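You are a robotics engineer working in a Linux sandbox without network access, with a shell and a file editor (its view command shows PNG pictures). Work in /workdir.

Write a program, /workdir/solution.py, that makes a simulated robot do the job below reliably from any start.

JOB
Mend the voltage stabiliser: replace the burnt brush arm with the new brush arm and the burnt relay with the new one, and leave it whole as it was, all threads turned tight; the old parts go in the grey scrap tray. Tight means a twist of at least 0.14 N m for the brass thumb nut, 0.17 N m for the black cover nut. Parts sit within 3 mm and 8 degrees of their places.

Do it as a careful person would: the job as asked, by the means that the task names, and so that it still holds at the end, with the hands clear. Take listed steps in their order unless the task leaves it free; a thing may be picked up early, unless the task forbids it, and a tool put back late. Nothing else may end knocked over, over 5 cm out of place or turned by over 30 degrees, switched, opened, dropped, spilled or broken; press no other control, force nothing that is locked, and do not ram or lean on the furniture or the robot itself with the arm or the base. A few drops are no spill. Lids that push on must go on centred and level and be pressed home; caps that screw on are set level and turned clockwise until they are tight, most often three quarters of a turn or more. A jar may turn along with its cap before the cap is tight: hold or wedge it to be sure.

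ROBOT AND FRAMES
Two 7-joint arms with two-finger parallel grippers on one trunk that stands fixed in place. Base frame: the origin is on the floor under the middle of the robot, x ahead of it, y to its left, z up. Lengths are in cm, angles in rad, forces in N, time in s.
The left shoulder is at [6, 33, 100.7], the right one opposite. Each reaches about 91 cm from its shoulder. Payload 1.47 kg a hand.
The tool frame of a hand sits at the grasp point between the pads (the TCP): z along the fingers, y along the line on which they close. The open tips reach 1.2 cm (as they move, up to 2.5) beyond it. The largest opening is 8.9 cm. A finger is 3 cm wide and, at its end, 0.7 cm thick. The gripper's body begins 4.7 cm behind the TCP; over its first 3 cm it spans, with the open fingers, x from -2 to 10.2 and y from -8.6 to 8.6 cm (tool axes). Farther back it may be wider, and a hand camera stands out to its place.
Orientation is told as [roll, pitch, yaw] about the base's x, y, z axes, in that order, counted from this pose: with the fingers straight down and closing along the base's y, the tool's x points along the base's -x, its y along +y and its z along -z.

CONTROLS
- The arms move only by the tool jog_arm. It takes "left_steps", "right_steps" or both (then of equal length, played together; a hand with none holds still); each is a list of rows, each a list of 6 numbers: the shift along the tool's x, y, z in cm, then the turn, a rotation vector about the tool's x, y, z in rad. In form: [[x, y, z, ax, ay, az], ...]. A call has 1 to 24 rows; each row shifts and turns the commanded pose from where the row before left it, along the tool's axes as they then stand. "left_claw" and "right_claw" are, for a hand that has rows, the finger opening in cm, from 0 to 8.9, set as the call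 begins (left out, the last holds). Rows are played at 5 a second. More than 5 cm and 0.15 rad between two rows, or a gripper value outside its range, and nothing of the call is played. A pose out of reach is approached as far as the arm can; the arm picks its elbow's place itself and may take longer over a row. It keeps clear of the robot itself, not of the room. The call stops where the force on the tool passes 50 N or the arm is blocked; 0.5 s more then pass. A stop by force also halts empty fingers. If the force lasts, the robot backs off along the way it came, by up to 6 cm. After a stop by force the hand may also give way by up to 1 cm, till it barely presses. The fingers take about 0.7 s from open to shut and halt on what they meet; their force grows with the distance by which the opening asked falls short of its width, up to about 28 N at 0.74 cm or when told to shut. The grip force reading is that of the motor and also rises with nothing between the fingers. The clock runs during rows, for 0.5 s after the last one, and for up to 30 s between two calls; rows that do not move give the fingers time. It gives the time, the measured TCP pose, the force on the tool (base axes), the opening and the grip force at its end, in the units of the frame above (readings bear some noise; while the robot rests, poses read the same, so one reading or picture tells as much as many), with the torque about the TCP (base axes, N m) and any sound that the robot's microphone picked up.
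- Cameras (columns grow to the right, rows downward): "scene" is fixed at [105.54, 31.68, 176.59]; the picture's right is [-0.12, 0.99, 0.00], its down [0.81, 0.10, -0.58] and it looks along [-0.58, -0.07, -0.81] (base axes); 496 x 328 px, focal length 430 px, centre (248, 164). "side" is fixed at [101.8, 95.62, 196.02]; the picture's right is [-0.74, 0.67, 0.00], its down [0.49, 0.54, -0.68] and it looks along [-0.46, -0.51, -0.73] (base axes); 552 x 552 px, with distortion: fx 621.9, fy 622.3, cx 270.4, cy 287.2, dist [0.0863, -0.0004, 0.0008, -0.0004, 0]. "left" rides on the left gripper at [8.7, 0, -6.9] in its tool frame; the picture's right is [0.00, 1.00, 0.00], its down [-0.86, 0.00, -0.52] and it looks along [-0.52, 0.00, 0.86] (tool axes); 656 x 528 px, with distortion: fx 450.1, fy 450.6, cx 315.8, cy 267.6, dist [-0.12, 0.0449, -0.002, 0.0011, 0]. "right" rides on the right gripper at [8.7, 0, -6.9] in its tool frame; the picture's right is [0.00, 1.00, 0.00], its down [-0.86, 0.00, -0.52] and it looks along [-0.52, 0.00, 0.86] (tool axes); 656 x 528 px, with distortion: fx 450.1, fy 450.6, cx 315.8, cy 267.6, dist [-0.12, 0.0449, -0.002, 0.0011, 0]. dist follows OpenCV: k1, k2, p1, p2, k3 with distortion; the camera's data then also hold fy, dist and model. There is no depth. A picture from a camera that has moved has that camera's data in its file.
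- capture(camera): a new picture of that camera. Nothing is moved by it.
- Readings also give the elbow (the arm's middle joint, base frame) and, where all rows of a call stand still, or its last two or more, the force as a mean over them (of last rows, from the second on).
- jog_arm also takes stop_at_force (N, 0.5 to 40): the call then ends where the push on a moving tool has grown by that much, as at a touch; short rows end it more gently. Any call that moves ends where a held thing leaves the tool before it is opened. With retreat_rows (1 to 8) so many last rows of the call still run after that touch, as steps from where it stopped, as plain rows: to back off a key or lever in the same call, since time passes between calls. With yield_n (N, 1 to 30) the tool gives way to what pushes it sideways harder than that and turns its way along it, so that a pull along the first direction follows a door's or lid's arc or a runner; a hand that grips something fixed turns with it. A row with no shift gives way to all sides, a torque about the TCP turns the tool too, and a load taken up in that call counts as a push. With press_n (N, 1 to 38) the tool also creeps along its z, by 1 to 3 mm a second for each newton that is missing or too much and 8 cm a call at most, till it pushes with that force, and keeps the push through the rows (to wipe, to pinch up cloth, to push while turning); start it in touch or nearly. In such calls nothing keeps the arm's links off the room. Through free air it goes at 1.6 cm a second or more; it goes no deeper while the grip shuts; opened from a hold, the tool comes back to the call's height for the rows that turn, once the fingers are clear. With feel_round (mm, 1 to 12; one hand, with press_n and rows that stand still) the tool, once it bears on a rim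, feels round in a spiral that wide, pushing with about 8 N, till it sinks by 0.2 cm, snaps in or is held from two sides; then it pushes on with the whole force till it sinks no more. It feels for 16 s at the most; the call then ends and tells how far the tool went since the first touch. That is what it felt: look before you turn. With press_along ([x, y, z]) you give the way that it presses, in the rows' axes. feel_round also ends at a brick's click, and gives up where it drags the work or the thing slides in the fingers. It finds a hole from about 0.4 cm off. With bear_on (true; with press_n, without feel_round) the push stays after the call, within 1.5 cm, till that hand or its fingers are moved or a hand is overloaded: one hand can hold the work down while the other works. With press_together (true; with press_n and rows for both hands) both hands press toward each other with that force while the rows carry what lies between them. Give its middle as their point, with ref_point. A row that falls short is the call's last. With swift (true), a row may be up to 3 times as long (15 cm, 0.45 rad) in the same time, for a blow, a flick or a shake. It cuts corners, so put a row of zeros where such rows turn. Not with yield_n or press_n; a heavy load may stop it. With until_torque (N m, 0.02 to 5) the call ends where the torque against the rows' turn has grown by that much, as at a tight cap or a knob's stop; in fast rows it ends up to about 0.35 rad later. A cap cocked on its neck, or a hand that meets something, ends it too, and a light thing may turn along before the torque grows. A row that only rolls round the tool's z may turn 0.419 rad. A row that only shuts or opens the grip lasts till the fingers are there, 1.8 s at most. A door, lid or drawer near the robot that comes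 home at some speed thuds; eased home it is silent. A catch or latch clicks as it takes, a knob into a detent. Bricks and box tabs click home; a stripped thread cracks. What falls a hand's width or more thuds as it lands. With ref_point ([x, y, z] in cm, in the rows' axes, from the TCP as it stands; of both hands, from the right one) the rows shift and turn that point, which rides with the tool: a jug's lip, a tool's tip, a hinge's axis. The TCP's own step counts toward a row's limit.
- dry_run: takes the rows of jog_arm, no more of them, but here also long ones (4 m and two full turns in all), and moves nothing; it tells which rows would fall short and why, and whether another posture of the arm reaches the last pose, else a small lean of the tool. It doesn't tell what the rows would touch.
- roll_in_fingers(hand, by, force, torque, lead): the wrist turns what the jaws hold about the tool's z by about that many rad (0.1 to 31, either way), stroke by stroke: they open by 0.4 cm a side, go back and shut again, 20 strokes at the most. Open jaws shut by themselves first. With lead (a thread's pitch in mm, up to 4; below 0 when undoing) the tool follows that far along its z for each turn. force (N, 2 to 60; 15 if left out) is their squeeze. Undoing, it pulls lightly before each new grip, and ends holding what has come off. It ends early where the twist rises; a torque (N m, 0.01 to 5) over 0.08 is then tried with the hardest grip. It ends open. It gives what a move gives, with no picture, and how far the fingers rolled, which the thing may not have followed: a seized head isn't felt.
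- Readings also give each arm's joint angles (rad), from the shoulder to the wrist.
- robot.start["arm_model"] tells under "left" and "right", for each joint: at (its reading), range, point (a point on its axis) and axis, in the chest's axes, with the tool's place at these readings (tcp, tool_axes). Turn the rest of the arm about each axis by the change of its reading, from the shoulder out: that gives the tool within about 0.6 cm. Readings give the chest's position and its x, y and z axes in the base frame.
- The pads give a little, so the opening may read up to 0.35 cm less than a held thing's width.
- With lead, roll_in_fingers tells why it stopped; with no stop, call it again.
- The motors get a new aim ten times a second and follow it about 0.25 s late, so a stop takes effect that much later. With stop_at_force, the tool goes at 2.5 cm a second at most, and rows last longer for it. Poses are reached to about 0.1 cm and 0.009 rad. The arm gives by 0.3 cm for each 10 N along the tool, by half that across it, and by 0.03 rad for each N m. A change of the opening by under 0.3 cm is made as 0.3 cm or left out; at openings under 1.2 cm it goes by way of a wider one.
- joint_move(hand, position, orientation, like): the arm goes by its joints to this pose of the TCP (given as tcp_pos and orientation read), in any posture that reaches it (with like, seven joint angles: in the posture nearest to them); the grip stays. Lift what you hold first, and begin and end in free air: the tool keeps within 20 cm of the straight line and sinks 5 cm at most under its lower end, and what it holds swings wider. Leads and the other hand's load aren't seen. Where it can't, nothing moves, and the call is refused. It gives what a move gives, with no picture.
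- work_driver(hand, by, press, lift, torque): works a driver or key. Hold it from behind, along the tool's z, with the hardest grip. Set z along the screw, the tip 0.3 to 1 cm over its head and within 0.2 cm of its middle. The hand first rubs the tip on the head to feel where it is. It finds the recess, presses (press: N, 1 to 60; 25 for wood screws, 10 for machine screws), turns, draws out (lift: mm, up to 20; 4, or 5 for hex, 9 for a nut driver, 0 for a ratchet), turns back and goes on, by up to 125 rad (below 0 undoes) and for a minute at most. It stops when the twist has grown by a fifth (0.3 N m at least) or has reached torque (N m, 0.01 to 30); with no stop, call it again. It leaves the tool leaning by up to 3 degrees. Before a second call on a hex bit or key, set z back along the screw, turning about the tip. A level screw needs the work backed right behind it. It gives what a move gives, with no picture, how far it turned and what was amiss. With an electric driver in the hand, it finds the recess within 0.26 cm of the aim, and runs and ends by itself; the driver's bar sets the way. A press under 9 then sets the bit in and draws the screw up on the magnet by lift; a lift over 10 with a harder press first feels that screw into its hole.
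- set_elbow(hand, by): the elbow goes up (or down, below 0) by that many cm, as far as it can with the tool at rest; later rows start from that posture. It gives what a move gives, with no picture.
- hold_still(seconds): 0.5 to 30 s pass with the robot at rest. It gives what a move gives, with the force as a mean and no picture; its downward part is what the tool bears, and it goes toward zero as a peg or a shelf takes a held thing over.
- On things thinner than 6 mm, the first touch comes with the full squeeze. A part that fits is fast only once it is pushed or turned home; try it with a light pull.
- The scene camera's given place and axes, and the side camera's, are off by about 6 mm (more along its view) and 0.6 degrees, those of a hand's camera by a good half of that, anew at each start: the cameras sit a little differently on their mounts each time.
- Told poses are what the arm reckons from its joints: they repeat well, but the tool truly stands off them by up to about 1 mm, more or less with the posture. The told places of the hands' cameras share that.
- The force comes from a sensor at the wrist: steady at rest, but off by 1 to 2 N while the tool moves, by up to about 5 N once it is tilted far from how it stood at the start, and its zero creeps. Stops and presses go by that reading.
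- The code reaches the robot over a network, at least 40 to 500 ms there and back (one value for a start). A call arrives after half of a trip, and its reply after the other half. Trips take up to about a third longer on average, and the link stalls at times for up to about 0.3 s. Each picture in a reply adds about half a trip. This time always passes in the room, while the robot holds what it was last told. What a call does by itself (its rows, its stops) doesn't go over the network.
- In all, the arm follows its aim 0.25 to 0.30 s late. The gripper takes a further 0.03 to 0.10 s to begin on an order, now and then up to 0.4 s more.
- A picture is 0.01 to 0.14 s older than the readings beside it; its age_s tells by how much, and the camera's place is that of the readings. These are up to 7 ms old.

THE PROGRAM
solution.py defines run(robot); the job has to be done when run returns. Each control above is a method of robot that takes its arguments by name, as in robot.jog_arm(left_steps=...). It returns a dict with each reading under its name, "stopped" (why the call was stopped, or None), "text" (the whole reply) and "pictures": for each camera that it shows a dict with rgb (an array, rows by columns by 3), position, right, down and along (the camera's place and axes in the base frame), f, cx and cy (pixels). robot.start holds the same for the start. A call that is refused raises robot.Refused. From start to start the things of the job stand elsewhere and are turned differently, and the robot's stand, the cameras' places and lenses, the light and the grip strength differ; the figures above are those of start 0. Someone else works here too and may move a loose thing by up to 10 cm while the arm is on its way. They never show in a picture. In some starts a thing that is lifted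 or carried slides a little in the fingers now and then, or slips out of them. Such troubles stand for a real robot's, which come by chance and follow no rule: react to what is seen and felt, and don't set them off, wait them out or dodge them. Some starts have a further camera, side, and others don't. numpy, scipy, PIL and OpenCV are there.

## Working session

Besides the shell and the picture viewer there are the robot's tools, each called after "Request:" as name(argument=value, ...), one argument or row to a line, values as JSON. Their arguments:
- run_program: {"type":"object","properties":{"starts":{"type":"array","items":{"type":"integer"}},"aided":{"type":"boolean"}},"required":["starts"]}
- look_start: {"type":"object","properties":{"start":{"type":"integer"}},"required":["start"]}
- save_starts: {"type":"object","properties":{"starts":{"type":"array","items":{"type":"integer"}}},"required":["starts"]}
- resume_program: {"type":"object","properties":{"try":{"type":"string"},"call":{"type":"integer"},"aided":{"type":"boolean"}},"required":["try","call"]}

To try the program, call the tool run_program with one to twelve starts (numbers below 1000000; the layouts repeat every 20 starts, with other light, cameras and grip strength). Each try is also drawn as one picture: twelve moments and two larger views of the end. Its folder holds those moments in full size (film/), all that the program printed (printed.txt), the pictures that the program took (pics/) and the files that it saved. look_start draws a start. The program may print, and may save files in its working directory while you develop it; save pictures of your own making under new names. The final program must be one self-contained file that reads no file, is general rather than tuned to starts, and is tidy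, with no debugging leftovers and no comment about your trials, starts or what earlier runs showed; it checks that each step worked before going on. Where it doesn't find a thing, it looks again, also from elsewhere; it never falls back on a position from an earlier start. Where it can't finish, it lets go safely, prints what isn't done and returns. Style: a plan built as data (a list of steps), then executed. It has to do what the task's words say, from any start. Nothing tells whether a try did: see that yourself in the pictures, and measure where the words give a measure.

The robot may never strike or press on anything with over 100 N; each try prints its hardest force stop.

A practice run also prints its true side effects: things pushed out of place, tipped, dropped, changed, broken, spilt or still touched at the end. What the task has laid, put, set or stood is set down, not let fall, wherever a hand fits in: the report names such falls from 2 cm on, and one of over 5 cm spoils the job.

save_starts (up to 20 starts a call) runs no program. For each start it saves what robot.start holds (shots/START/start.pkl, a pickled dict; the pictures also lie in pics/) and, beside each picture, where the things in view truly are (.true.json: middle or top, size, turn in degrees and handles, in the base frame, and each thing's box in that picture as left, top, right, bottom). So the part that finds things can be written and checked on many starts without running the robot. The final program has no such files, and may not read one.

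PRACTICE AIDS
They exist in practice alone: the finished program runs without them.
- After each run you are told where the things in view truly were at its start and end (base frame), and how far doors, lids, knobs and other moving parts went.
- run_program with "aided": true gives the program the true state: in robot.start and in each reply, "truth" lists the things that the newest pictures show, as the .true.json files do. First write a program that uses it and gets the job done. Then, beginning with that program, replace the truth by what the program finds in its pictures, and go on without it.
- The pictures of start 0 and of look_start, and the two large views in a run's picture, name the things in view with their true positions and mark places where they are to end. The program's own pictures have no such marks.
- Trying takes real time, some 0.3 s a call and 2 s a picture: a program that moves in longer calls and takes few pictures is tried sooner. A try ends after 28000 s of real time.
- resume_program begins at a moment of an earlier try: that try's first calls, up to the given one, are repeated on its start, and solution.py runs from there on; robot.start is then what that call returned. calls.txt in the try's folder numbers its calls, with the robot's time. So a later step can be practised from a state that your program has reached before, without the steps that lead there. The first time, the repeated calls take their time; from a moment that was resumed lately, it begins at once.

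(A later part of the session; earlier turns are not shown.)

```bash
cd /workdir; cat src/d_room.py src/e_bench.py
```

```text
# ---------------------------------------------------------------- room for the hand

WRIST_RING = drum(0, 0, (-WRIST,), 7.6)  # where the middle of the wrist may be, in the tool's frame


class Relief:
    """The height of the bench and of what stands on it, as a map."""

    CORNER, CELL, CELLS = np.array([10.0, -70.0]), 0.1, np.array([900, 1900])

    def __init__(self, bench, solids):
        self.bench, self.solids, self.maps = bench, sorted(solids, key=lambda solid: solid[:, 2].max()), {}

    def cells(self, points):
        return np.clip((points[:, :2] - self.CORNER) / self.CELL + 0.5, 0, self.CELLS - 1).astype(np.int32)

    def under(self, points, margin):
        """The greatest height within a margin of each point."""
        if margin not in self.maps:
            heights = self.maps[margin] = np.full(self.CELLS, self.bench, np.float32)
            for solid in self.solids:
                outline, top = cv2.convexHull(self.cells(solid)[:, ::-1].copy()), float(solid[:, 2].max())
                cv2.fillConvexPoly(heights, outline, top)
                cv2.polylines(heights, [outline], True, top, max(1, round(2 * margin / self.CELL)))
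        return self.maps[margin][tuple(self.cells(points).T)]

    def gap(self, points, margin):
        """How far some points could sink before they met anything."""
        return float((points[:, 2] - self.under(points, margin)).min())

    def wrist_gap(self, tool):
        """How far the wrist could sink towards the tall things, to whichever side of the hand the arm puts it."""
        ring = tool @ WRIST_RING
        heights = self.under(ring, 5.0)
        return float(np.where(heights > self.bench + 5.5, ring[:, 2] - 6.5 - heights, np.inf).min())

    def room(self, tool, grip, care=1.0):
        """How far the hand could sink at a pose, with its fingers anywhere between shut on a part and open.

        Its margins shrink as `care` goes from 1 to 0.
        """
        fingers, body = hand_points(grip.width, grip.opening)
        return min(self.gap(tool @ fingers, 0.2 * care), self.gap(tool @ body, 0.9 * care) - 0.3 * care,
                   self.wrist_gap(tool))


@lru_cache(maxsize=None)
def hand_points(width, opening):
    """Points, in the tool's frame, on the fingers and on the rest of the hand."""
    tip, inner, outer = tip_reach(width), width / 2, opening / 2
    fingers, body = [], [block((-2.3, 2.3), (-5.1, 5.1), (-8, -4.6), 1.3), drum(0, 0, np.arange(-20, -8, 1.3), 5, 24),
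                         block((7, 10.7), (-2.5, 2.5), (-9.5, -6.2), 1.3), block((-5.5, 7), (-1.8, 1.8), (-8,), 1.3)]
    for side in (-1, 1):
        fingers += [block((-1.5, 1.5), side * np.array([inner + 0.1, outer + out]), tip - np.array(back), 0.45)
                    for out, back in ((0.7, (0, 1.1)), (1.2, (1.1, 3.8)), (2.0, (3.8, 5)))]
        body += [block((-1.3, 1.3), side * np.array([inner + 1, outer + 3.5]), (tip - 5,), 1.3),
                 block((-1, 1), side * np.array([3, 5.3 + 0.43 * opening]), (-8, -3.3 - 0.2 * width), 1.3)]
    return np.concatenate(fingers), np.concatenate(body)


# A way to hold a part: the tool's pose in the part's frame, the part's width there, and the opening around it.
Grip = namedtuple("Grip", "pose width opening cost")


def grip_from_above(shape, height, yaw=0.0):
    """The upright grip with the finger tips at a height on a part; its camera looks towards `yaw`."""
    width = float(np.abs(rot_z(yaw)[:2, 1]) @ (shape.high - shape.low)[:2])
    return Grip(pointing_down(*shape.aim[:2], height + tip_reach(width), yaw), width, width + 1.1, 0.0)


def pinches(shape, up):
    """The level lines along which the fingers can close on a part: direction, width and the points they may meet."""
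    extent = shape.high - shape.low
    inside = np.stack(np.meshgrid(*[np.linspace(-0.45, 0.45, 8)] * 3), -1).reshape(-1, 3) * extent
    lines = [(axis, axis @ extent, inside * (1 - axis)) for axis in np.eye(3)]
    if shape.period == 0:
        lines = [(spoke, extent[0], (0.7 * inside + COLLAR / 2) * UP) for spoke in spokes(16, 0)[:8]] + lines[2:]
    return [(axis, round(float(width), 2), np.unique(face, axis=0) + shape.middle)
            for axis, width, face in lines if abs(axis @ up) < 0.4 and width < 6]


def grips(shape, part):
    """The ways to hold a part that lies at a pose, best first."""
    up, found = part.R[2], []
    ground = (shape.solids[0] @ up).min()
    aside, depth = (a.ravel() for a in np.meshgrid([0, -0.5, 0.5, -1, 1, -1.4, 1.4],
                                                   [0.6, 0.5, 0.4, 0.28, 0.1, -0.15, -0.45]))
    for axis, width, face in pinches(shape, up):
        centre = shape.aim + axis * (axis @ (shape.middle - shape.aim))
        for y, tilt in ((y, tilt) for y in (axis, -axis) for tilt in np.radians(np.arange(-40, 65, 8))):
            z = rot(tilt * y) @ unit(y * (y @ up) - up)
            R = np.c_[np.cross(y, z), y, z]
            local = (face - centre) @ R
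            covered = ((np.abs(local[:, 0] + aside[:, None]) < 1.5) & (local[:, 2] < depth[:, None])).mean(1)
            tips = centre + depth[:, None] * z - aside[:, None] * R[:, 0]
            lowest = tips @ up - 1.5 * abs(R[:, 0] @ up) - (width / 2 + 1.2) * abs(y @ up)
            cost = 2 * abs(tilt) + 3 * (1 - covered / max(covered.max(), 0.1)) + 0.5 * np.abs(aside) + 0.08 * width**2
            for k in np.flatnonzero((covered >= 0.24) & (lowest > ground + 0.18)):
                pose = Pose(tips[k] - tip_reach(width) * z, R)
                found += [Grip(pose, width, width + 1.1, cost[k]), Grip(pose, width, width + 0.6, cost[k] + 0.7)]
    return found


def at_rest(shape, pose, slant=0.09):
    """A fitted pose in the form that the grips expect: a nut's x axis level, and a near-level face level."""
    if shape.period == 0 and abs(pose.R[2, 2]) < 0.9999:
        x = unit(np.cross(UP, pose.R[:, 2]))
        pose = Pose(pose.p, np.c_[x, np.cross(pose.R[:, 2], x), pose.R[:, 2]])
    top = pose.R @ np.where(np.abs(pose.R[2]) == np.abs(pose.R[2]).max(), np.sign(pose.R[2]), 0)
    if top[2] < np.cos(slant):
        return pose
    R = rot(np.cross(top, UP) / np.sinc(np.arccos(min(top[2], 1)) / np.pi)) @ pose.R
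    return Pose(pose @ shape.middle - R @ shape.middle, R)


def leeway(shape, up, side):
    """How far a part may lean to a side and still settle with one of its directions up."""
    points = shape.points - shape.middle
    depth = -(points @ up).min()
    return np.arctan2(np.abs(points[points @ up < 0.65 - depth] @ side).max(), depth)


# ---------------------------------------------------------------- what is known of the bench

BENCH_GUESS = 76.0
GOOD, SURE = 0.5, 0.6  # the grades from which a fit is believed, and from which a search is ended
FIXTURES = ("cover", "chassis", "spares tray", "scrap tray")

Find = namedtuple("Find", "pose grade views")


class Bench:
    """Where the things are, and the looks and moves that keep track of them."""

    def __init__(self, robot):
        self.robot = robot
        self.left, self.right = Hand(robot, "left"), Hand(robot, "right")
        self.hand = self.left  # the hand at work: the right one only fetches what the left one cannot
        self.level = BENCH_GUESS
        self.at = {}  # where each thing was last seen or put
        self.solids = {name: list(shape.solids) for name, shape in SHAPES.items()}
        self.fitted = {"chassis", "cover", "first cover nut", "second cover nut",
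                       "brass nut", "burnt arm", "burnt relay"}
        self.seats = {name: seat.pose for name, seat in SEATS.items()}
        self.astray = set()  # the parts that may have fallen over or away
        self.held, self.grip, self.grasp = None, None, None  # the part in the hand, and its pose in the tool's frame
        self.grid = np.stack(np.meshgrid(np.arange(15.0, 95), np.arange(-60.0, 110), indexing="ij"), -1)
        self.top, self.bare = None, None  # the cells of the grid that are on the bench, and where its wood is bare
        self.reserved = {}  # the places kept free for things
        self.label = None  # the print on the new relay, by which its ends and sides are told apart

    def seat(self, name):
        return self.at["chassis"] @ self.seats[name]

    def middle(self, name):
        return self.at[name] @ SHAPES[name].middle

    def casing(self):
        """What is to be seen of the stabiliser."""
        return "cover" if "cover" in self.fitted else "chassis"

    def update(self, name, pose):
        """Notes a thing's new pose; what is fitted to the stabiliser goes along with it."""
        if name == self.casing():
            change = pose @ self.at[name].inverse()
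            self.at.update({other: change @ self.at[other] for other in self.fitted if other in self.at})
        self.at[name] = pose

    def relief(self, without=None):
        """The heights of all things but the part in the hand; of one more, only what sticks out of its body."""
        solids = [pose @ solid for name, pose in self.at.items() if name not in (without, self.held, *self.astray)
                  for solid in self.solids[name]]
        if without not in (None, self.held, "cover"):
            solids += [self.at[without] @ solid for solid in self.solids[without][1:]]
        return Relief(self.level, solids)

    # ---- moving

    def travel(self, goal, claw=None):
        """Goes to a pose, or to as near above it as is safe, in an arc over what stands in the way."""
        hand, relief, gap = self.hand, self.relief(), 1.2 if self.held else 2.0
        load = self.grasp @ SHAPES[self.held].points if self.held else np.zeros((0, 3))

        def clear(pose, *openings):
            points = np.concatenate([load, *(p for o in openings for p in hand_points(round(o, 1), round(o, 1)))])
            return pose.p[2] + gap - min(relief.gap(pose @ points, 2.0), relief.wrist_gap(pose))

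        openings = hand.opening, hand.opening if claw is None else claw
        if clear(hand.pose, *openings) > hand.pose.p[2] + 0.3:
            hand.move(hand.within_reach(hand.pose.at_height(clear(hand.pose, *openings))), pace=1.5)
        if hand.swivel > 1.4 and not self.held:
            self.straighten()
        way = hand.way_to(hand.within_reach(goal.at_height(max(goal.p[2], clear(goal, *openings)))), 2.8)
        need, index = np.array([clear(pose, *openings) for pose in way]), np.arange(len(way))
        heights = (need - 2.0 * np.maximum(np.abs(index - index[:, None]) - 1, 0)).max(1)
        way = [hand.within_reach(pose.at_height(max(height, pose.p[2]))) for pose, height in zip(way, heights)]
        if way[0].p[2] > hand.pose.p[2] + 1:
            hand.move(way[0], pace=2.0)
        hand.arrive([hand.pose] + way[1:], claw)

    def straighten(self):
        """Brings the arm back to its usual posture, high over the bench."""
        hand = self.hand
        high = hand.pose.at_height(max(hand.pose.p[2], self.level + 24))
        hand.feel(hand.within_reach(high), 15, 0.5)
        ahead = hand.linkage.shoulder + 48 * rot_z(hand.linkage.bearing(high.p))[:, 0]
        hand.swing(hand.down_at(ahead).at_height(self.level + 26))

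    def descend(self, goal, claw=None):
        """Goes to above a pose, and then warily down to it."""
        self.travel(goal, claw)
        if length(goal.p - self.hand.pose.p) > 0.3 and self.hand.feel(goal, 7, 0.5):
            raise Trouble("the hand met something on its way down")

    def rest(self, hand):
        """Where a hand waits, out of the other one's way."""
        if hand is self.right:
            return pointing_down(28, -52, self.level + 30, 1.2)
        return hand.down_at(hand.linkage.shoulder + [30, 18, 8])

    def work_with(self, hand):
        """Lets a hand take over from the other, empty one."""
        if hand is not self.hand:
            self.travel(self.rest(self.hand))
            self.hand = hand

    # ---- looking

    def look(self):
        """A picture of the hand's camera, with the part in the hand left out."""
        view = self.hand.view()
        return view.hide(view.tool @ self.grasp @ SHAPES[self.held].points) if self.held else view

    def look_at(self, place, distance, twist=None):
        """A picture from over a place; with no twist given, the wrist stays about as it is."""
        twist = np.clip(self.hand.twist, -2, 2) if twist is None else twist
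        self.travel(self.hand.over(place, distance, twist), None if self.held else 7.0)
        return self.look()

    def sight(self, name, view, span=0.0):
        """Fits a thing in a view, at or within a span of where it was last seen."""
        shape, last = SHAPES[name], self.at[name]
        free = (0, 1, 5) if self.hand.mount.any() else (0, 1, 2, 5)
        pose, grade = match([view], shape, around(last, 0.25), free)
        if grade < 0.65 and span:
            elsewhere, rival = spot(self.screened(name, view), shape, last, span, free, partial(self.vacant, name))
            if rival > grade + 0.1:
                pose, grade = elsewhere, rival
        if grade < GOOD:
            return False
        if shape.period == np.pi and pose.R[:, 0] @ last.R[:, 0] < 0:
            pose = ends_swapped(shape, pose, pose.R[:, 2])
        self.update(name, pose.at_height(last.p[2]))
        return True

    def vacant(self, name, places):
        """At which of some places a thing can be: a big one only on the bench, a part not inside another one."""
        if name in FIXTURES:
            cells = np.clip(places[:, :2] - self.grid[0, 0], 0, np.array(self.top.shape) - 1)
            return self.top[tuple(cells.round().astype(int).T)] > 0
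        gaps = [np.hypot(*(places - self.middle(other)).T[:2]) for other in self.rivals(name)]
        return np.all([np.ones(len(places)), *[gap > 1.6 for gap in gaps]], 0)

    def rivals(self, name):
        """The other parts that could be taken for a part: the loose ones, and its twin wherever that is."""
        others = set() if name in FIXTURES else set(self.at) - {name, self.held, *self.astray, *FIXTURES}
        return [other for other in others if other not in self.fitted or SHAPES[other] is SHAPES[name]]

    def screened(self, name, view, place=None):
        """A view with a part's rivals left out, and whatever stands in front of the place where it may be."""
        for other in self.rivals(name):
            shape = SHAPES[other]
            view.hide(self.at[other] @ (shape.middle + 1.15 * (shape.solids[0] - shape.middle)))
        for other in () if place is None or name in FIXTURES else FIXTURES:
            part, eye = self.at[other].inverse() @ [place, view.camera.p]
            for solid in SHAPES[other].solids:
                nearest = np.clip(part, solid.min(0), solid.max(0))
                if (eye - nearest) @ (nearest - part) > 0:
                    view.hide(self.at[other] @ solid)
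        return view

    def find(self, name, twist=None):
        """Looks for a thing from above its last place, and then from elsewhere."""
        if name in self.fitted:
            name = self.casing()
        if name not in self.astray:
            near = 15 if name in FIXTURES else 11
            for distance, turn in ((near, twist), (22, 0.0), (22, 2.1), (22, -2.1))[:4 if name in FIXTURES else 2]:
                last = self.at[name]
                if self.sight(name, self.look_at(self.aim(name), distance, turn), 13):
                    if self.at[name].away(last) > 1:
                        self.look_round(name)
                        self.sight(name, self.look_at(self.aim(name), near, twist), 2)
                    return
        if name in FIXTURES and name not in self.astray:
            raise Trouble(f"the {name} is not to be seen")
        self.locate(name)

    def aim(self, name):
        """The place to point at for a good view of a thing."""
        return self.at[name] @ [0, 0, 4] if name in ("cover", "chassis") else self.middle(name)

    def beside(self, name, place, span):
        """The big things, other than a named one, that stand in the open within a span of a place."""
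        hidden = {name, self.held, *self.astray, *(self.fitted - {self.casing()})}
        return [other for other in FIXTURES if other not in hidden and self.at[other].away(Pose(place)) < span]

    def look_round(self, name):
        """Checks on the big things beside one that has moved."""
        for other in self.beside(name, self.at[name].p, 20):
            self.sight(other, self.look_at(self.aim(other), 20), 13)

    def locate(self, name):
        """Searches for a part that may lie anywhere and on any side, in wider and wider steps along the bench."""
        self.astray.add(name)
        self.fitted.discard(name)
        shape, last, heading, finds = SHAPES[name], self.middle(name), self.at[name].R[:, 0], []
        for shift in ((0, 0), (0, 0), (-6, 16), (-6, -16), (8, 16), (8, -16), (0, 36), (0, -36)):
            centre = np.r_[last[:2] + shift, self.level + 2]
            turn = np.clip(self.hand.twist, -0.5, 0.5)
            views = [self.look_at(centre, 31 if name == "cover" else 21, turn + twist) for twist in (0.0, 2.0, -2.0)]
            for other in self.beside(name, centre, 16):
                self.sight(other, views[0], 13)
            examined = [find.pose @ shape.middle for find in finds if find.pose]
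            pose, grade = self.scan(name, [self.screened(name, view) for view in views], centre, examined)
            if grade > 0.3:
                finds.append(self.examine(name, pose, turn))
                if finds[-1].grade >= SURE:
                    break
        pose, grade, views = max(finds, key=lambda find: find.grade, default=Find(None, 0.0, []))
        if grade < GOOD - 0.02:
            raise Trouble(f"the {name} is not to be seen")
        if name == "cover" and pose.R[:, 0] @ heading < 0:
            pose = ends_swapped(shape, pose, pose.R[:, 2])
        if name == "new relay" and self.label is not None:
            pose = right_way_round(views, shape, pose, RELAY_LID, self.label)
        self.at[name] = at_rest(shape, pose)
        self.astray.discard(name)
        self.note_if_fitted(name)

    def scan(self, name, views, centre, examined):
        """The best fit of a stray part in some views, lying on whatever is near a centre but at no examined place."""
        shape, relief = SHAPES[name], self.relief()
        if name == "cover":
            places = centre + lattice(16, 1.2, np.arange(6.9, 20, 1.2))
            return hunt(views, shape, places[np.argsort(-patches(views, shape.cue, places, 3))[:700]])
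        places = centre + lattice(15, 0.4, np.arange(-1.6, 11, 0.45))
        lying = (places[:, 2] > relief.under(places, 0) - 0.1) & (places[:, 2] < relief.under(places, 1.2) + shape.size)
        for place in examined:
            lying &= np.linalg.norm(places - place, axis=1) > 1.2
        return hunt(views, shape, blobs(views, shape, places[lying & self.vacant(name, places)]))

    def examine(self, name, pose, turn):
        """Takes close looks at what may be a stray part."""
        shape, middle = SHAPES[name], pose @ SHAPES[name].middle
        views = [self.screened(name, self.look_at(middle, 16 if name == "cover" else 12, turn + twist), middle)
                 for twist in (-2.0, 0.0, 2.0)]
        fitted = refit(views, shape, pose)
        if fitted[1] < 0.7:
            fitted = max(fitted, hunt(views, shape, middle + NEARBY), key=lambda m: m[1])
        return Find(*fitted, views)

    def note_if_fitted(self, name):
        """Counts a part that has dropped back onto its stud or into its socket as fitted."""
        if name not in self.seats or any(SEATS[other] is SEATS[name] for other in self.fitted & set(SEATS)):
            return
        offset = self.seat(name).inverse() @ self.at[name]
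        if length(offset.p[:2]) < 0.5 and offset.tilt < 0.25 and abs(offset.p[2]) < 0.7 * SEATS[name].entry:
            self.fitted.add(name)

    # ---- the first looks

    def survey(self):
        """Finds the stabiliser, the trays and the bare bench."""
        height = BENCH_GUESS + 30
        self.right.swing(pointing_down(44, -20, height, -0.3))
        views = [self.right.view()]
        self.right.move(self.rest(self.right))
        self.left.swing(pointing_down(44, 58, height, -0.3))
        views.append(self.left.view())
        for y, yaw in ((30, 0.9), (6, 0.4)):
            self.left.move(pointing_down(48, y, height, yaw))
            views.append(self.left.view())
        views.append(room_view(self.robot.capture(camera="scene")["pictures"]["scene"]))
        self.map_bench(views)
        seed = upright(55, 10, BENCH_GUESS)
        for name in ("cover", "spares tray", "scrap tray"):
            for y in (-5, 20, 45, None):
                pose, grade = max((spot(view, SHAPES[name], seed, 55, (0, 1, 2, 5), partial(self.vacant, name))
                                   for view in views[::-1]), key=lambda m: m[1])
                if grade >= GOOD + 0.05 or y is None:
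                    break
                self.left.move(self.left.over(np.array([58, y, BENCH_GUESS]), 32, 1.5))
                views.append(self.left.view())
            if grade < GOOD:
                raise Trouble(f"the {name} is not to be seen")
            self.at[name] = pose.at_height(BENCH_GUESS)
        self.at["chassis"] = self.at["cover"]
        self.at.update({name: self.seat(name) for name in ("first cover nut", "second cover nut")})

    def map_bench(self, views):
        cells = np.dstack([self.grid, np.full(self.grid.shape[:2], self.level)])
        wood, votes = 0.0, 0.0
        for view in views:
            pixels = view.project(cells)
            seen = view.sees(pixels) & ((cells - view.camera.p) @ view.camera.R[:, 2] > 5)
            wood = wood + seen * view.sample(cv2.GaussianBlur(view.cue("wood"), (0, 0), 2), pixels)
            votes = votes + seen
        self.bare = cv2.medianBlur((wood > 0.4 * np.maximum(votes, 1)).astype(np.uint8), 5)
        broad = cv2.morphologyEx(self.bare, cv2.MORPH_OPEN, np.ones((5, 5)))
        patches = [p for p in cv2.findContours(broad, cv2.RETR_EXTERNAL, 1)[0] if cv2.contourArea(p) > 150]
        if not patches:
            raise Trouble("the bench is not to be seen")
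        corners = cv2.boxPoints(cv2.minAreaRect(np.concatenate(patches)))
        self.top = cv2.fillConvexPoly(np.zeros_like(broad), corners.round().astype(np.int32), 1)

    def touch(self, point, yaw):
        """Feels with the shut finger tips for a surface near a point, and gives its height."""
        hand = self.hand
        probe = pointing_down(*point, yaw).raised(tip_reach(0))
        probe = min(probe, probe.turned(np.pi), key=lambda pose: abs(hand.twist_at(pose)))
        self.descend(probe.raised(1.8), 0)
        if not hand.feel(probe.raised(-1.8), 3, 0.2):
            raise Trouble("the finger tips found nothing to touch")
        touched = hand.pose
        hand.move(touched.raised(0.5))
        hand.feel(touched.raised(-0.4), 3, 0.06)
        return hand.pose.p[2] - tip_reach(0)

    def calibrate(self):
        """Feels for the height of the cover, and corrects the left camera's mount by views of it."""
        hand = self.hand
        hand.mount[:] = 0
        self.find("cover", 0.0)
        cover = self.at["cover"]
        points = [cover @ [-s * 2.5, s * 3.6, COVER_TOP] for s in (1, -1)]
        self.level = self.touch(min(points, key=lambda p: hand.overreach(pointing_down(*p))), cover.yaw) - COVER_TOP
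        rise = self.level - cover.p[2]
        self.at = {name: pose.raised(rise) for name, pose in self.at.items()}
        along, views = rot_z(hand.linkage.bearing(cover.p)), []
        for shift, twist, height in (((0, 0), -2.3, 17), ((0, 0), -0.8, 23), ((0, 0), 0.8, 17), ((0, 0), 2.3, 23),
                                     ((-6, 6), 1.2, 18), ((-6, -6), -1.2, 18)):
            self.travel(hand.down_at(cover.p + along @ [*shift, rise + height], twist), 8.9)
            views.append(hand.view())
        nuts = [piece for s in (1, -1) for piece in (circle(7 * s, 4 * s, 10.6, 1.17, "-red", -1),
                                                     circle(7 * s, 4 * s, 10.6, 0.27, count=12))]
        edges = Samples(*SHAPES["cover"].edges.pieces, *nuts)
        pose, share, _ = fit(views, edges, self.at["cover"], reaches=(24, 16, 10, 6, 4, 3, 2), calibrate=True)
        if share < 0.6 or length(hand.mount[:3]) > 1.5:
            raise Trouble("the camera's views of the cover do not agree")
        self.update("cover", pose)

    def find_spares(self):
        """Finds the new parts in their tray."""
        self.find("spares tray", 0.0)
        tray = self.at["spares tray"]
        views = [self.look_at(tray.p, 16, twist) for twist in (0.6, -1.5)]
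        for name, height in (("new arm", 1.4), ("new relay", 1.7)):
            pose, grade = max((spot(view, SHAPES[name], tray.raised(height), 7) for view in views), key=lambda m: m[1])
            if grade >= GOOD:
                self.at[name] = pose
                self.solids["spares tray"].append(tray.inverse() @ pose @ HOLDERS[name])
            else:
                self.at[name] = tray
                self.locate(name)
        if self.at["new relay"].R[:, 0] @ self.at["new arm"].R[:, 0] < 0:
            self.at["new relay"] = self.at["new relay"].turned(np.pi)
        prints = [lettering(view, RELAY_LID, self.at["new relay"]) for view in views]
        self.label = max((p for p in prints if p is not None), key=np.std, default=None)

    def inspect(self):
        """Finds which way round the open chassis stands, and where its parts sit."""
        chassis, shape = self.at["chassis"], SHAPES["chassis"]
        for twist in (None, 2.1, -2.1):
            view = self.look_at(self.aim("chassis"), 17, twist)
            pose, grade = match([view], shape, around(chassis, 0.25) + around(chassis.turned(np.pi), 0.25))
            if grade < GOOD:
                pose, grade = spot(view, shape, chassis, 13)
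            if grade >= GOOD:
                break
        else:
            raise Trouble("the open chassis is not to be seen")
        if np.cos(pose.yaw - chassis.yaw) < 0:
            for name in ("cover", "first cover nut", "second cover nut"):
                self.seats[name] = upright(0, 0, 0, np.pi) @ self.seats[name]
        self.at["chassis"] = pose
        self.at.update({name: self.seat(name) for name in ("brass nut", "burnt arm", "burnt relay")})

    # ---- free places

    def free_places(self, name, footprint):
        """Poses on the bare bench that have room for a footprint, the nearest to the stabiliser first."""
        taken = np.ones_like(self.bare)
        for other, pose in [*self.at.items(), *self.reserved.items()]:
            if other != name or other in self.fitted:
                outline = (pose @ SHAPES[other].points)[:, :2] - self.grid[0, 0]
                cv2.fillConvexPoly(taken, cv2.convexHull(outline[:, ::-1].round().astype(np.int32)), 0)
        bare, top, clear = (cv2.distanceTransform(np.pad(m, 1), cv2.DIST_L2, 5)[1:-1, 1:-1]
                            for m in (self.bare, self.top, taken))
        room = np.min([bare + 1.5, top + 1.5 * (name == "cover"), clear], 0) * self.bare
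        chassis, shoulder, found = self.at["chassis"], self.left.linkage.shoulder, []
        for turn in (0, 0.5, -0.5, 1, -1, np.pi / 2)[:6 if len(footprint) > 1 else 1]:
            cells = np.argwhere(room > 3)
            spread = (footprint @ rot_z(chassis.yaw + turn).T)[:, :2].round().astype(int)
            covered = np.clip(cells[:, None] + spread, 0, np.array(room.shape) - 1)
            for cell, least in zip(cells, room[covered[..., 0], covered[..., 1]].min(1)):
                pose = upright(*self.grid[tuple(cell)], self.level, chassis.yaw + turn)
                radius = length((pose.p - shoulder)[:2])
                if least > 3 and 36 < radius < 68:
                    awkward = 4 * abs(turn) + max(45 - radius, 0, 4 * (radius - 64))
                    found.append((pose.away(chassis) + 6 * max(8.5 - least, 0) + awkward, pose))
        return [pose for _, pose in sorted(found, key=lambda f: f[0])]
```

```bash
cd /workdir; sed -n 1,380p src/f_job.py
```

```text
# ---------------------------------------------------------------- handling the parts

TWISTS = {"brass nut": 0.24, "first cover nut": 0.27, "second cover nut": 0.27}  # N m, well over tight
HANDLES = [grip_from_above(SHAPES["cover"], 10.15, yaw)._replace(opening=3.4) for yaw in (0, np.pi)]
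HANDLES += [grip._replace(pose=grip.pose @ Pose(2.2 * UP, rot([0, lean, 0])) @ Pose(-2.5 * UP), cost=3)
            for grip in HANDLES for lean in (0.45, -0.45)]

# A way to lay a part down: the quarter turns then left to upright, and the hand's lean with its camera up.
Turning = namedtuple("Turning", "left cost grip grasp lean")


class Job(Bench):
    """The steps of the job. Each can be run again after a trouble, from whatever state that has left."""

    def __init__(self, robot):
        super().__init__(robot)
        self.home = None  # where the stabiliser stood, while it is drawn nearer
        self.holding_down = False
        self.failed_holds = 0
        self.outline = None  # where the camera saw the part in the hand, in the tool's frame
        self.doubts = 0  # how many troubles there were with the present grasp
        self.bumps = []  # the tool's poses that the fingers could not get to, since the last grasp

    def fits(self, tool, grip, relief, care=1.0):
        """Whether the hand can be at a pose, and come to it from above."""
        hand = self.hand
        return (hand.overreach(tool.raised(4)) <= 0.9 - 0.3 * care and abs(hand.twist_at(tool)) < 3 - 0.2 * care
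                and relief.room(tool, grip, care) > 0.27 * care - 0.1 and hand.linkage.ease(tool) > 0.04 + 0.06 * care)

    def strain(self, tool):
        """A cost for how far the wrist is rolled at a pose."""
        return 0.1 * self.hand.twist_at(tool) ** 2

    def shyness(self, part, grip):
        """A cost for how like a grip is to those on the way to which the fingers met something."""
        near = (bump for bump in self.bumps if bump.away(part) < 5)
        return sum(4 * max(np.trace(bump.R.T @ part.R @ grip.pose.R) - 2.5, 0) for bump in near)

    def choices(self, name, part, *places, care=1.0, worst=np.inf):
        """The grips that fit a part at a pose, best first; the wrist's roll at further places counts too."""
        relief = self.relief(without=name)
        options = HANDLES if name == "cover" else grips(SHAPES[name], part)
        options = [grip._replace(cost=grip.cost + self.shyness(part, grip)) for grip in options if grip.cost < worst]
        options.sort(key=lambda grip: grip.cost + sum(self.strain(p @ grip.pose) for p in (part, *places)))
        return (grip for grip in options if self.fits(part @ grip.pose, grip, relief, care))

    def any_grips(self, name, count):
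        """The best grips on a loose part, with as much room around the hand as its place allows.

        The right hand takes over if the part lies too far off for the left one.
        """
        above = pointing_down(*self.middle(name)).raised(7)
        for care in (1.0, 1.0, 0.6, 0.3, 0.0):
            options = list(islice(self.choices(name, self.at[name], care=care), count))
            if options:
                return options
            if self.left.overreach(above) > 0 > self.right.overreach(above):
                self.work_with(self.right)
        raise NoGrip(name)

    def reach(self, name, grip):
        """Brings the open fingers down around a part, after a last look."""
        hand, shape = self.hand, SHAPES[name]
        seen = self.casing() if name in self.fitted else name
        last = self.at[name]
        across = (last @ grip.pose).R[:, 1]
        away = unit(UP - across * across[2])
        above = (last @ grip.pose).shifted(away * (2.8 if name == "cover" else shape.size + 0.8))
        self.descend(above, grip.opening)
        view = self.look()
        if not self.sight(seen, view) and seen == name and likeness(view, shape.marks, last)[0] < 0.2:
            self.find(name)
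            if length(self.middle(name) - last @ shape.middle) > 0.6:
                raise Trouble(f"the {name} is no longer where it was")
            self.at[name] = last
            self.descend(above, grip.opening)
        goal = self.at[name] @ grip.pose
        hand.move(goal.shifted(away * (away @ (hand.pose.p - goal.p))))
        if not hand.feel(goal, 6, 0.4):
            hand.settle(goal)
        elif hand.pose.p[2] > goal.p[2] + 0.3:
            self.bumps.append(goal)
            raise Trouble(f"the fingers met something on their way to the {name}")

    def shut_on(self, name, grip):
        hand = self.hand
        hand.claw(0)
        if abs(hand.opening - grip.width + 0.03) > 0.3:
            hand.claw(grip.opening)
            raise Trouble(f"the fingers did not close on the {name}")

    def keep(self, name, grip):
        """Notes that a part is in the hand: squared and centred by the fingers."""
        planned, shape = grip.pose.inverse(), SHAPES[name]
        miss = self.hand.pose.inverse() @ self.middle(name) - planned @ shape.middle
        self.held, self.grip, self.grasp = name, grip, planned.shifted(np.clip(miss, -0.3, 0.3) * [1, 0, 1])
        self.hand.load, self.doubts, self.bumps = grip.width, 0, []
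        self.outline = self.held_outline(self.hand.view(), self.grasp)

    def take(self, name, grip):
        """Picks a part up."""
        self.reach(name, grip)
        self.shut_on(name, grip)
        self.keep(name, grip)
        self.lift_out(name)

    def lift_out(self, name):
        """Draws the part in the hand straight up, until it is free of its seat."""
        hand, fitted = self.hand, name in self.fitted
        self.fitted.discard(name)
        caught = hand.feel(hand.pose.raised(SEATS[name].entry + 0.4 if fitted else 1.2), 12 if fitted else 9, 0.4)
        if name == "cover" and not caught:
            sunk = -self.relief().gap(hand.pose @ self.grasp @ SHAPES[name].points, 1.0)
            caught = hand.feel(hand.within_reach(hand.pose.raised(max(sunk + 0.8, 0.5))), 12, 0.5)
        if caught:
            if name != "cover":
                self.let_go()
                self.astray.add(name)
            raise Trouble(f"the {name} is caught")

    def held_outline(self, view, near):
        """Where a view shows the part in the hand, in the tool's frame; None if it is not clearly seen."""
        shifts = [0, 0, 0], [0, 0, 0.4], [0.3, 0, 0.2], [-0.3, 0, 0.2]
        pose, grade = match([view], SHAPES[self.held], [view.tool @ near.shifted(by) for by in shifts],
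                            (0, 2, 4), 0.25, 0.2, view.tool.R)
        return view.tool.inverse() @ pose if grade >= GOOD else None

    def check_grasp(self, view):
        """Corrects how the part sits in the fingers, if it has slid since they closed on it.

        It is likeliest to slide downwards, and the camera is least sure of a shift along its line of sight.
        """
        before, now = self.outline, self.outline and self.held_outline(view, self.outline)
        if now:
            middle = SHAPES[self.held].middle
            ray, down = unit(before @ middle - LENS.p), view.tool.R[2] * [1, 0, 1]
            likely = 0.25 * np.outer(down, down) + 0.02 * np.diag([1, 0, 1])
            doubt = 0.25 * np.outer(ray, ray) + 0.003 * np.eye(3)
            slide = likely @ np.linalg.solve(likely + doubt, now @ middle - before @ middle)
            if length(slide) > 0.2:
                self.grasp, self.outline = self.grasp.shifted(slide), before.shifted(slide)

    def let_go(self):
        hand, name = self.hand, self.held
        hand.ease_off()
        self.at[name] = hand.pose @ self.grasp
        hand.load, self.held = 0.0, None
        hand.claw(self.grip.opening)

    def landing(self, name, grip, grasp, axes, place, relief):
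        """The tool's pose with a part's middle over a place and lowered to rest, and the gap then left under it."""
        shape = SHAPES[name]
        tool = Pose(place - axes @ (grasp @ shape.middle), axes)
        under_part, under_hand = relief.gap(tool @ grasp @ shape.points, 0.8), relief.room(tool, grip) - 0.2
        return tool.raised(-min(under_part, under_hand)), max(under_part - under_hand, 0.0)

    def set_down(self, goal):
        """Lowers the part in the hand until it rests, near a pose of the tool, and lets it go."""
        hand = self.hand
        self.descend(goal.raised(2.2))
        hand.tare()
        if not hand.feel(goal.raised(0.5), 4, 0.3) and not hand.feel(goal.raised(-3)):
            raise Trouble(f"the {self.held} found nothing to rest on")
        self.let_go()

    # ---- parking parts, and standing them up

    def turnings(self, name, options):
        """The ways to lay a part on the bench by leaning the hand, the most upright and the easiest first."""
        shape, flat, ways = SHAPES[name], Relief(self.level, []), []
        for grip, grasp in options:
            up = grasp.R[:, 2]
            first = up if abs(up[1]) < 0.5 else grasp.R[:, np.abs(grasp.R[1]).argmin()]
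            for quarters in range(4):
                top = rot([0, quarters * np.pi / 2, 0]) @ first
                tilt, left = np.arctan2(top[0], -top[2]), round(1 - top @ up)
                spare = np.clip(leeway(shape, top @ grasp.R, np.cross([0, 1, 0], top) @ grasp.R) - 0.35, 0, 0.4)
                for short in {0.0, spare}:
                    lean = tilt - np.clip(tilt, -short, short)
                    if -0.75 < lean < 1.15:
                        drop = self.landing(name, grip, grasp, DOWN @ rot([0, lean, 0]), self.seat(name).p, flat)[1]
                        if drop < 0.02 + 2 * spare:
                            ways.append(Turning(left, grip.cost + abs(lean) + 2 * (drop + short), grip, grasp, lean))
        return sorted(ways, key=lambda way: way[:2])

    def placings(self, name, way, places):
        """The tool's poses that lay a part down in a given way on one of some places."""
        hand, relief, flat = self.hand, self.relief(without=name), Relief(self.level, [])
        for place in places:
            for twist in (0, 0.8, -0.8, 1.6, -1.6, 2.4, -2.4):
                axes = hand.down_at(place.p, twist).R @ rot([0, way.lean, 0])
                tool, _ = self.landing(name, way.grip, way.grasp, axes, place.p, flat)
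                if hand.overreach(tool) > -34 and self.fits(tool, way.grip, relief, 0.6 if self.held else 1.0):
                    yield tool

    def leads_on(self, name, part, left):
        """Whether a part at a pose can next be seated or, with some quarter turns left, be turned further."""
        if not left:
            return self.seat_grip(name, part, 2.6) is not None
        ways = self.turnings(name, [(grip, grip.pose.inverse()) for grip in self.choices(name, part)])
        return bool(ways) and ways[0].left < left

    def parking(self, name, options):
        """A grip out of some, and the tool's pose that then lays a part on the bench as upright as it can be.

        It looks for a pose from which the next grip gets further: to a more upright pose, or to the seat.
        """
        shape, places = SHAPES[name], self.free_places(name, np.zeros((1, 3)))[::15]
        ways = self.turnings(name, options)
        for way in ways[:6] + ways[6::10]:
            last = way.left == 0 and (shape.period == 0 or name.startswith("burnt"))
            tools = list(islice(self.placings(name, way, places), 1 if last else 75))
            for tool in () if last else tools[::5]:
                lying = at_rest(shape, tool @ way.grasp, 0.7)
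                lying = lying.raised(self.level - (lying @ shape.points)[:, 2].min())
                if self.leads_on(name, lying, way.left):
                    return way.grip, tool
            if tools:
                return way.grip, tools[0]
        raise Trouble(f"there is no way to set the {name} down")

    def park(self):
        """Sets the part in the hand down on a free place of the bench."""
        name = self.held
        if name == "cover":
            goal = self.reserved["cover"].raised(-0.8) @ self.grasp.inverse()
        else:
            _, goal = self.parking(name, [(self.grip, self.grasp)])
        self.set_down(goal)
        pose = self.at[name]
        if name == "cover" or (SHAPES[name].period == 0 and abs(pose.R[2, 2]) > 0.99):
            pose = at_rest(SHAPES[name], pose)
            self.at[name] = pose.raised(self.level - (pose @ SHAPES[name].points)[:, 2].min())
        else:
            self.astray.add(name)
        self.work_with(self.left)

    def stand_up(self, name):
        """Moves a loose part to the open bench, turning it towards upright."""
        options = [(grip, grip.pose.inverse()) for grip in self.any_grips(name, None)]
        self.take(name, options[0][0] if name == "cover" else self.parking(name, options)[0])
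        self.park()

    def clear_round(self, name):
        """Moves away the loose thing that looms highest over a part, if one is near enough to hem it in."""
        def looming(other):
            points = self.at[other] @ SHAPES[other].points - self.middle(name)
            return (points[:, 2] - np.hypot(*points.T[:2])).max()

        loose = [other for other in SEATS if other in self.at.keys() - {name, *self.fitted, *self.astray}]
        other = max((other for other in loose if not self.in_scrap_tray(other)), key=looming, default=None)
        if other and looming(other) > -SHAPES[name].size - 1:
            if other == "cover":
                self.choose_cover_place()
            self.find(other)
            self.stand_up(other)

    # ---- taking parts out

    def nut_grip(self, name, twist):
        grip, seat = grip_from_above(SHAPES[name], 0.28), self.seat(name)
        self.at[name] = seat
        return grip._replace(pose=seat.inverse() @ self.hand.down_at(seat @ grip.pose.p, twist))

    def wind_back(self, name, grip, twist, height):
        """Rolls the open fingers back for a new stroke, and keeps them centred on a nut."""
        hand = self.hand
        hand.roll(twist - hand.twist, then=[STILL])
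        centred = Pose(self.seat(name) @ grip.pose.p, rot_z(hand.pose.yaw + np.pi) @ DOWN).raised(height)
        if length(centred.p - hand.pose.p) > 0.12:
            hand.move(centred)

    def unscrew(self, name):
        """Turns a nut off its stud, and keeps hold of it."""
        hand, grip = self.hand, self.nut_grip(name, STROKE)
        self.reach(name, grip)
        for stroke in range(14):
            height = min(0.08 * stroke, 0.45)
            if stroke:
                self.wind_back(name, grip, STROKE, height)
            hand.tare()
            self.shut_on(name, grip)
            hand.roll(-STROKE - hand.twist, PITCH, then=[hand.rise(0.2), STILL, STILL, STILL])
            if hand.push[2] > -1.8:
                hand.jog([hand.rise(0.3), STILL, STILL, STILL])
                if hand.push[2] > -2.5:
                    self.at[name] = hand.pose @ grip.pose.inverse()
                    self.keep(name, grip)
                    self.lift_out(name)
                    return
                hand.jog([hand.rise(-0.3)])
            hand.jog([hand.rise(-0.2)])
            hand.claw(grip.opening)
        raise Trouble(f"the {name} does not come off")

    def hold_pose(self):
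        """The side of a wall beside the relay, and the right hand's pose with its finger tips on that wall."""
        hand, chassis, found = self.right, self.at["chassis"], []
        for side, along in ((-1, 6.9), (1, 4.8)):
            for bearing, worth in ((50, 1.0), (130, 1.0), (35, 0.5), (22, 0.3)):
                for tilt in np.radians([60, 68, 52]):
                    roll = -side * np.pi / 2 * (1 if bearing < 90 else -1)
                    R = leaning(chassis.yaw + side * np.radians(bearing) + np.pi, tilt, roll)
                    lowest = min((R @ [0, y, tip_reach(0)] for y in (-0.6, 0.6)), key=lambda p: p[2])
                    pose = Pose(chassis @ [along, side * 5.85, WALL_TOP] - lowest, R)
                    ease = min(hand.linkage.ease(pose), hand.linkage.ease(pose.raised(9)), 0.6)
                    found.append((worth * ease * (1 if side < 0 else 0.25), side, pose))
        found = sorted((f for f in found if f[0] > 0), key=lambda f: -f[0])
        if not found:
            raise Trouble("the right hand cannot reach the chassis")
        return found[2 * (self.failed_holds // 2) % len(found)][1:]

    def stand_by(self, pose):
        """Takes the left hand aside from a pose, to leave room for the right one."""
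        self.travel(pose.shifted([0, 14, 0]).at_height(self.level + 20))

    def hold_down(self, pose):
        hand = self.right
        self.holding_down = True
        hand.claw(0)
        hand.swing(pose.raised(9))
        hand.move(pose.raised(1.5), pace=2.0)
        hand.settle(pose.raised(1.5))
        hand.tare()
        if not hand.feel(pose.raised(-0.8), 4) or abs(hand.pose.p[2] - pose.p[2]) > 0.6:
            raise Trouble("the right hand missed the chassis")
        hand.bear(30)

    def release_chassis(self):
        hand = self.right
        if self.holding_down:
            hand.relax()
            hand.move(hand.pose.raised(10), pace=1.5)
            hand.swing(self.rest(hand))
            self.holding_down = False

    def unplug(self, name):
        """Pulls a relay out of its socket while the right hand holds the chassis down."""
        hand = self.hand
        side, pose = self.hold_pose()
        grip = grip_from_above(SHAPES[name], 1.0, side * np.pi / 2)._replace(width=2.8, opening=3.8)
        self.at[name] = self.seat(name)
        self.stand_by(self.at[name] @ grip.pose)
        self.failed_holds += 1
        self.hold_down(pose)
        self.travel((self.at[name] @ grip.pose).raised(12), grip.opening)
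        self.reach(name, grip)
        hand.tare()
        start = hand.pose.p[2]
        self.shut_on(name, grip)
        self.keep(name, grip)
        for _ in range(12):
            hand.jog([hand.rise(0.15)] * 2 + [STILL] * 3)
            if hand.pose.p[2] > start + 1.1 and hand.push[2] > -3:
                self.fitted.discard(name)
                hand.move(hand.pose.raised(8), pace=2.0)
                self.stand_by(hand.pose)
                return self.release_chassis()
            if hand.push[2] < -41:
                break
        raise Trouble(f"the {name} does not come out")

    def fetch(self, name):
        """Gets a part into the hand, off its seat or from wherever it lies."""
        if self.held == name:
            return
        self.find(name, STROKE - 0.6 if name in TWISTS and name in self.fitted else None)
        if name in self.fitted and name in TWISTS:
            return self.unscrew(name)
        if name in self.fitted and SEATS[name] is RELAY_SEAT:
            return self.unplug(name)
        self.take(name, self.any_grips(name, 1)[0])

    def take_off(self, name):
        """Takes a part off the stabiliser and sets it on the bench."""
        self.fetch(name)
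        self.park()
```

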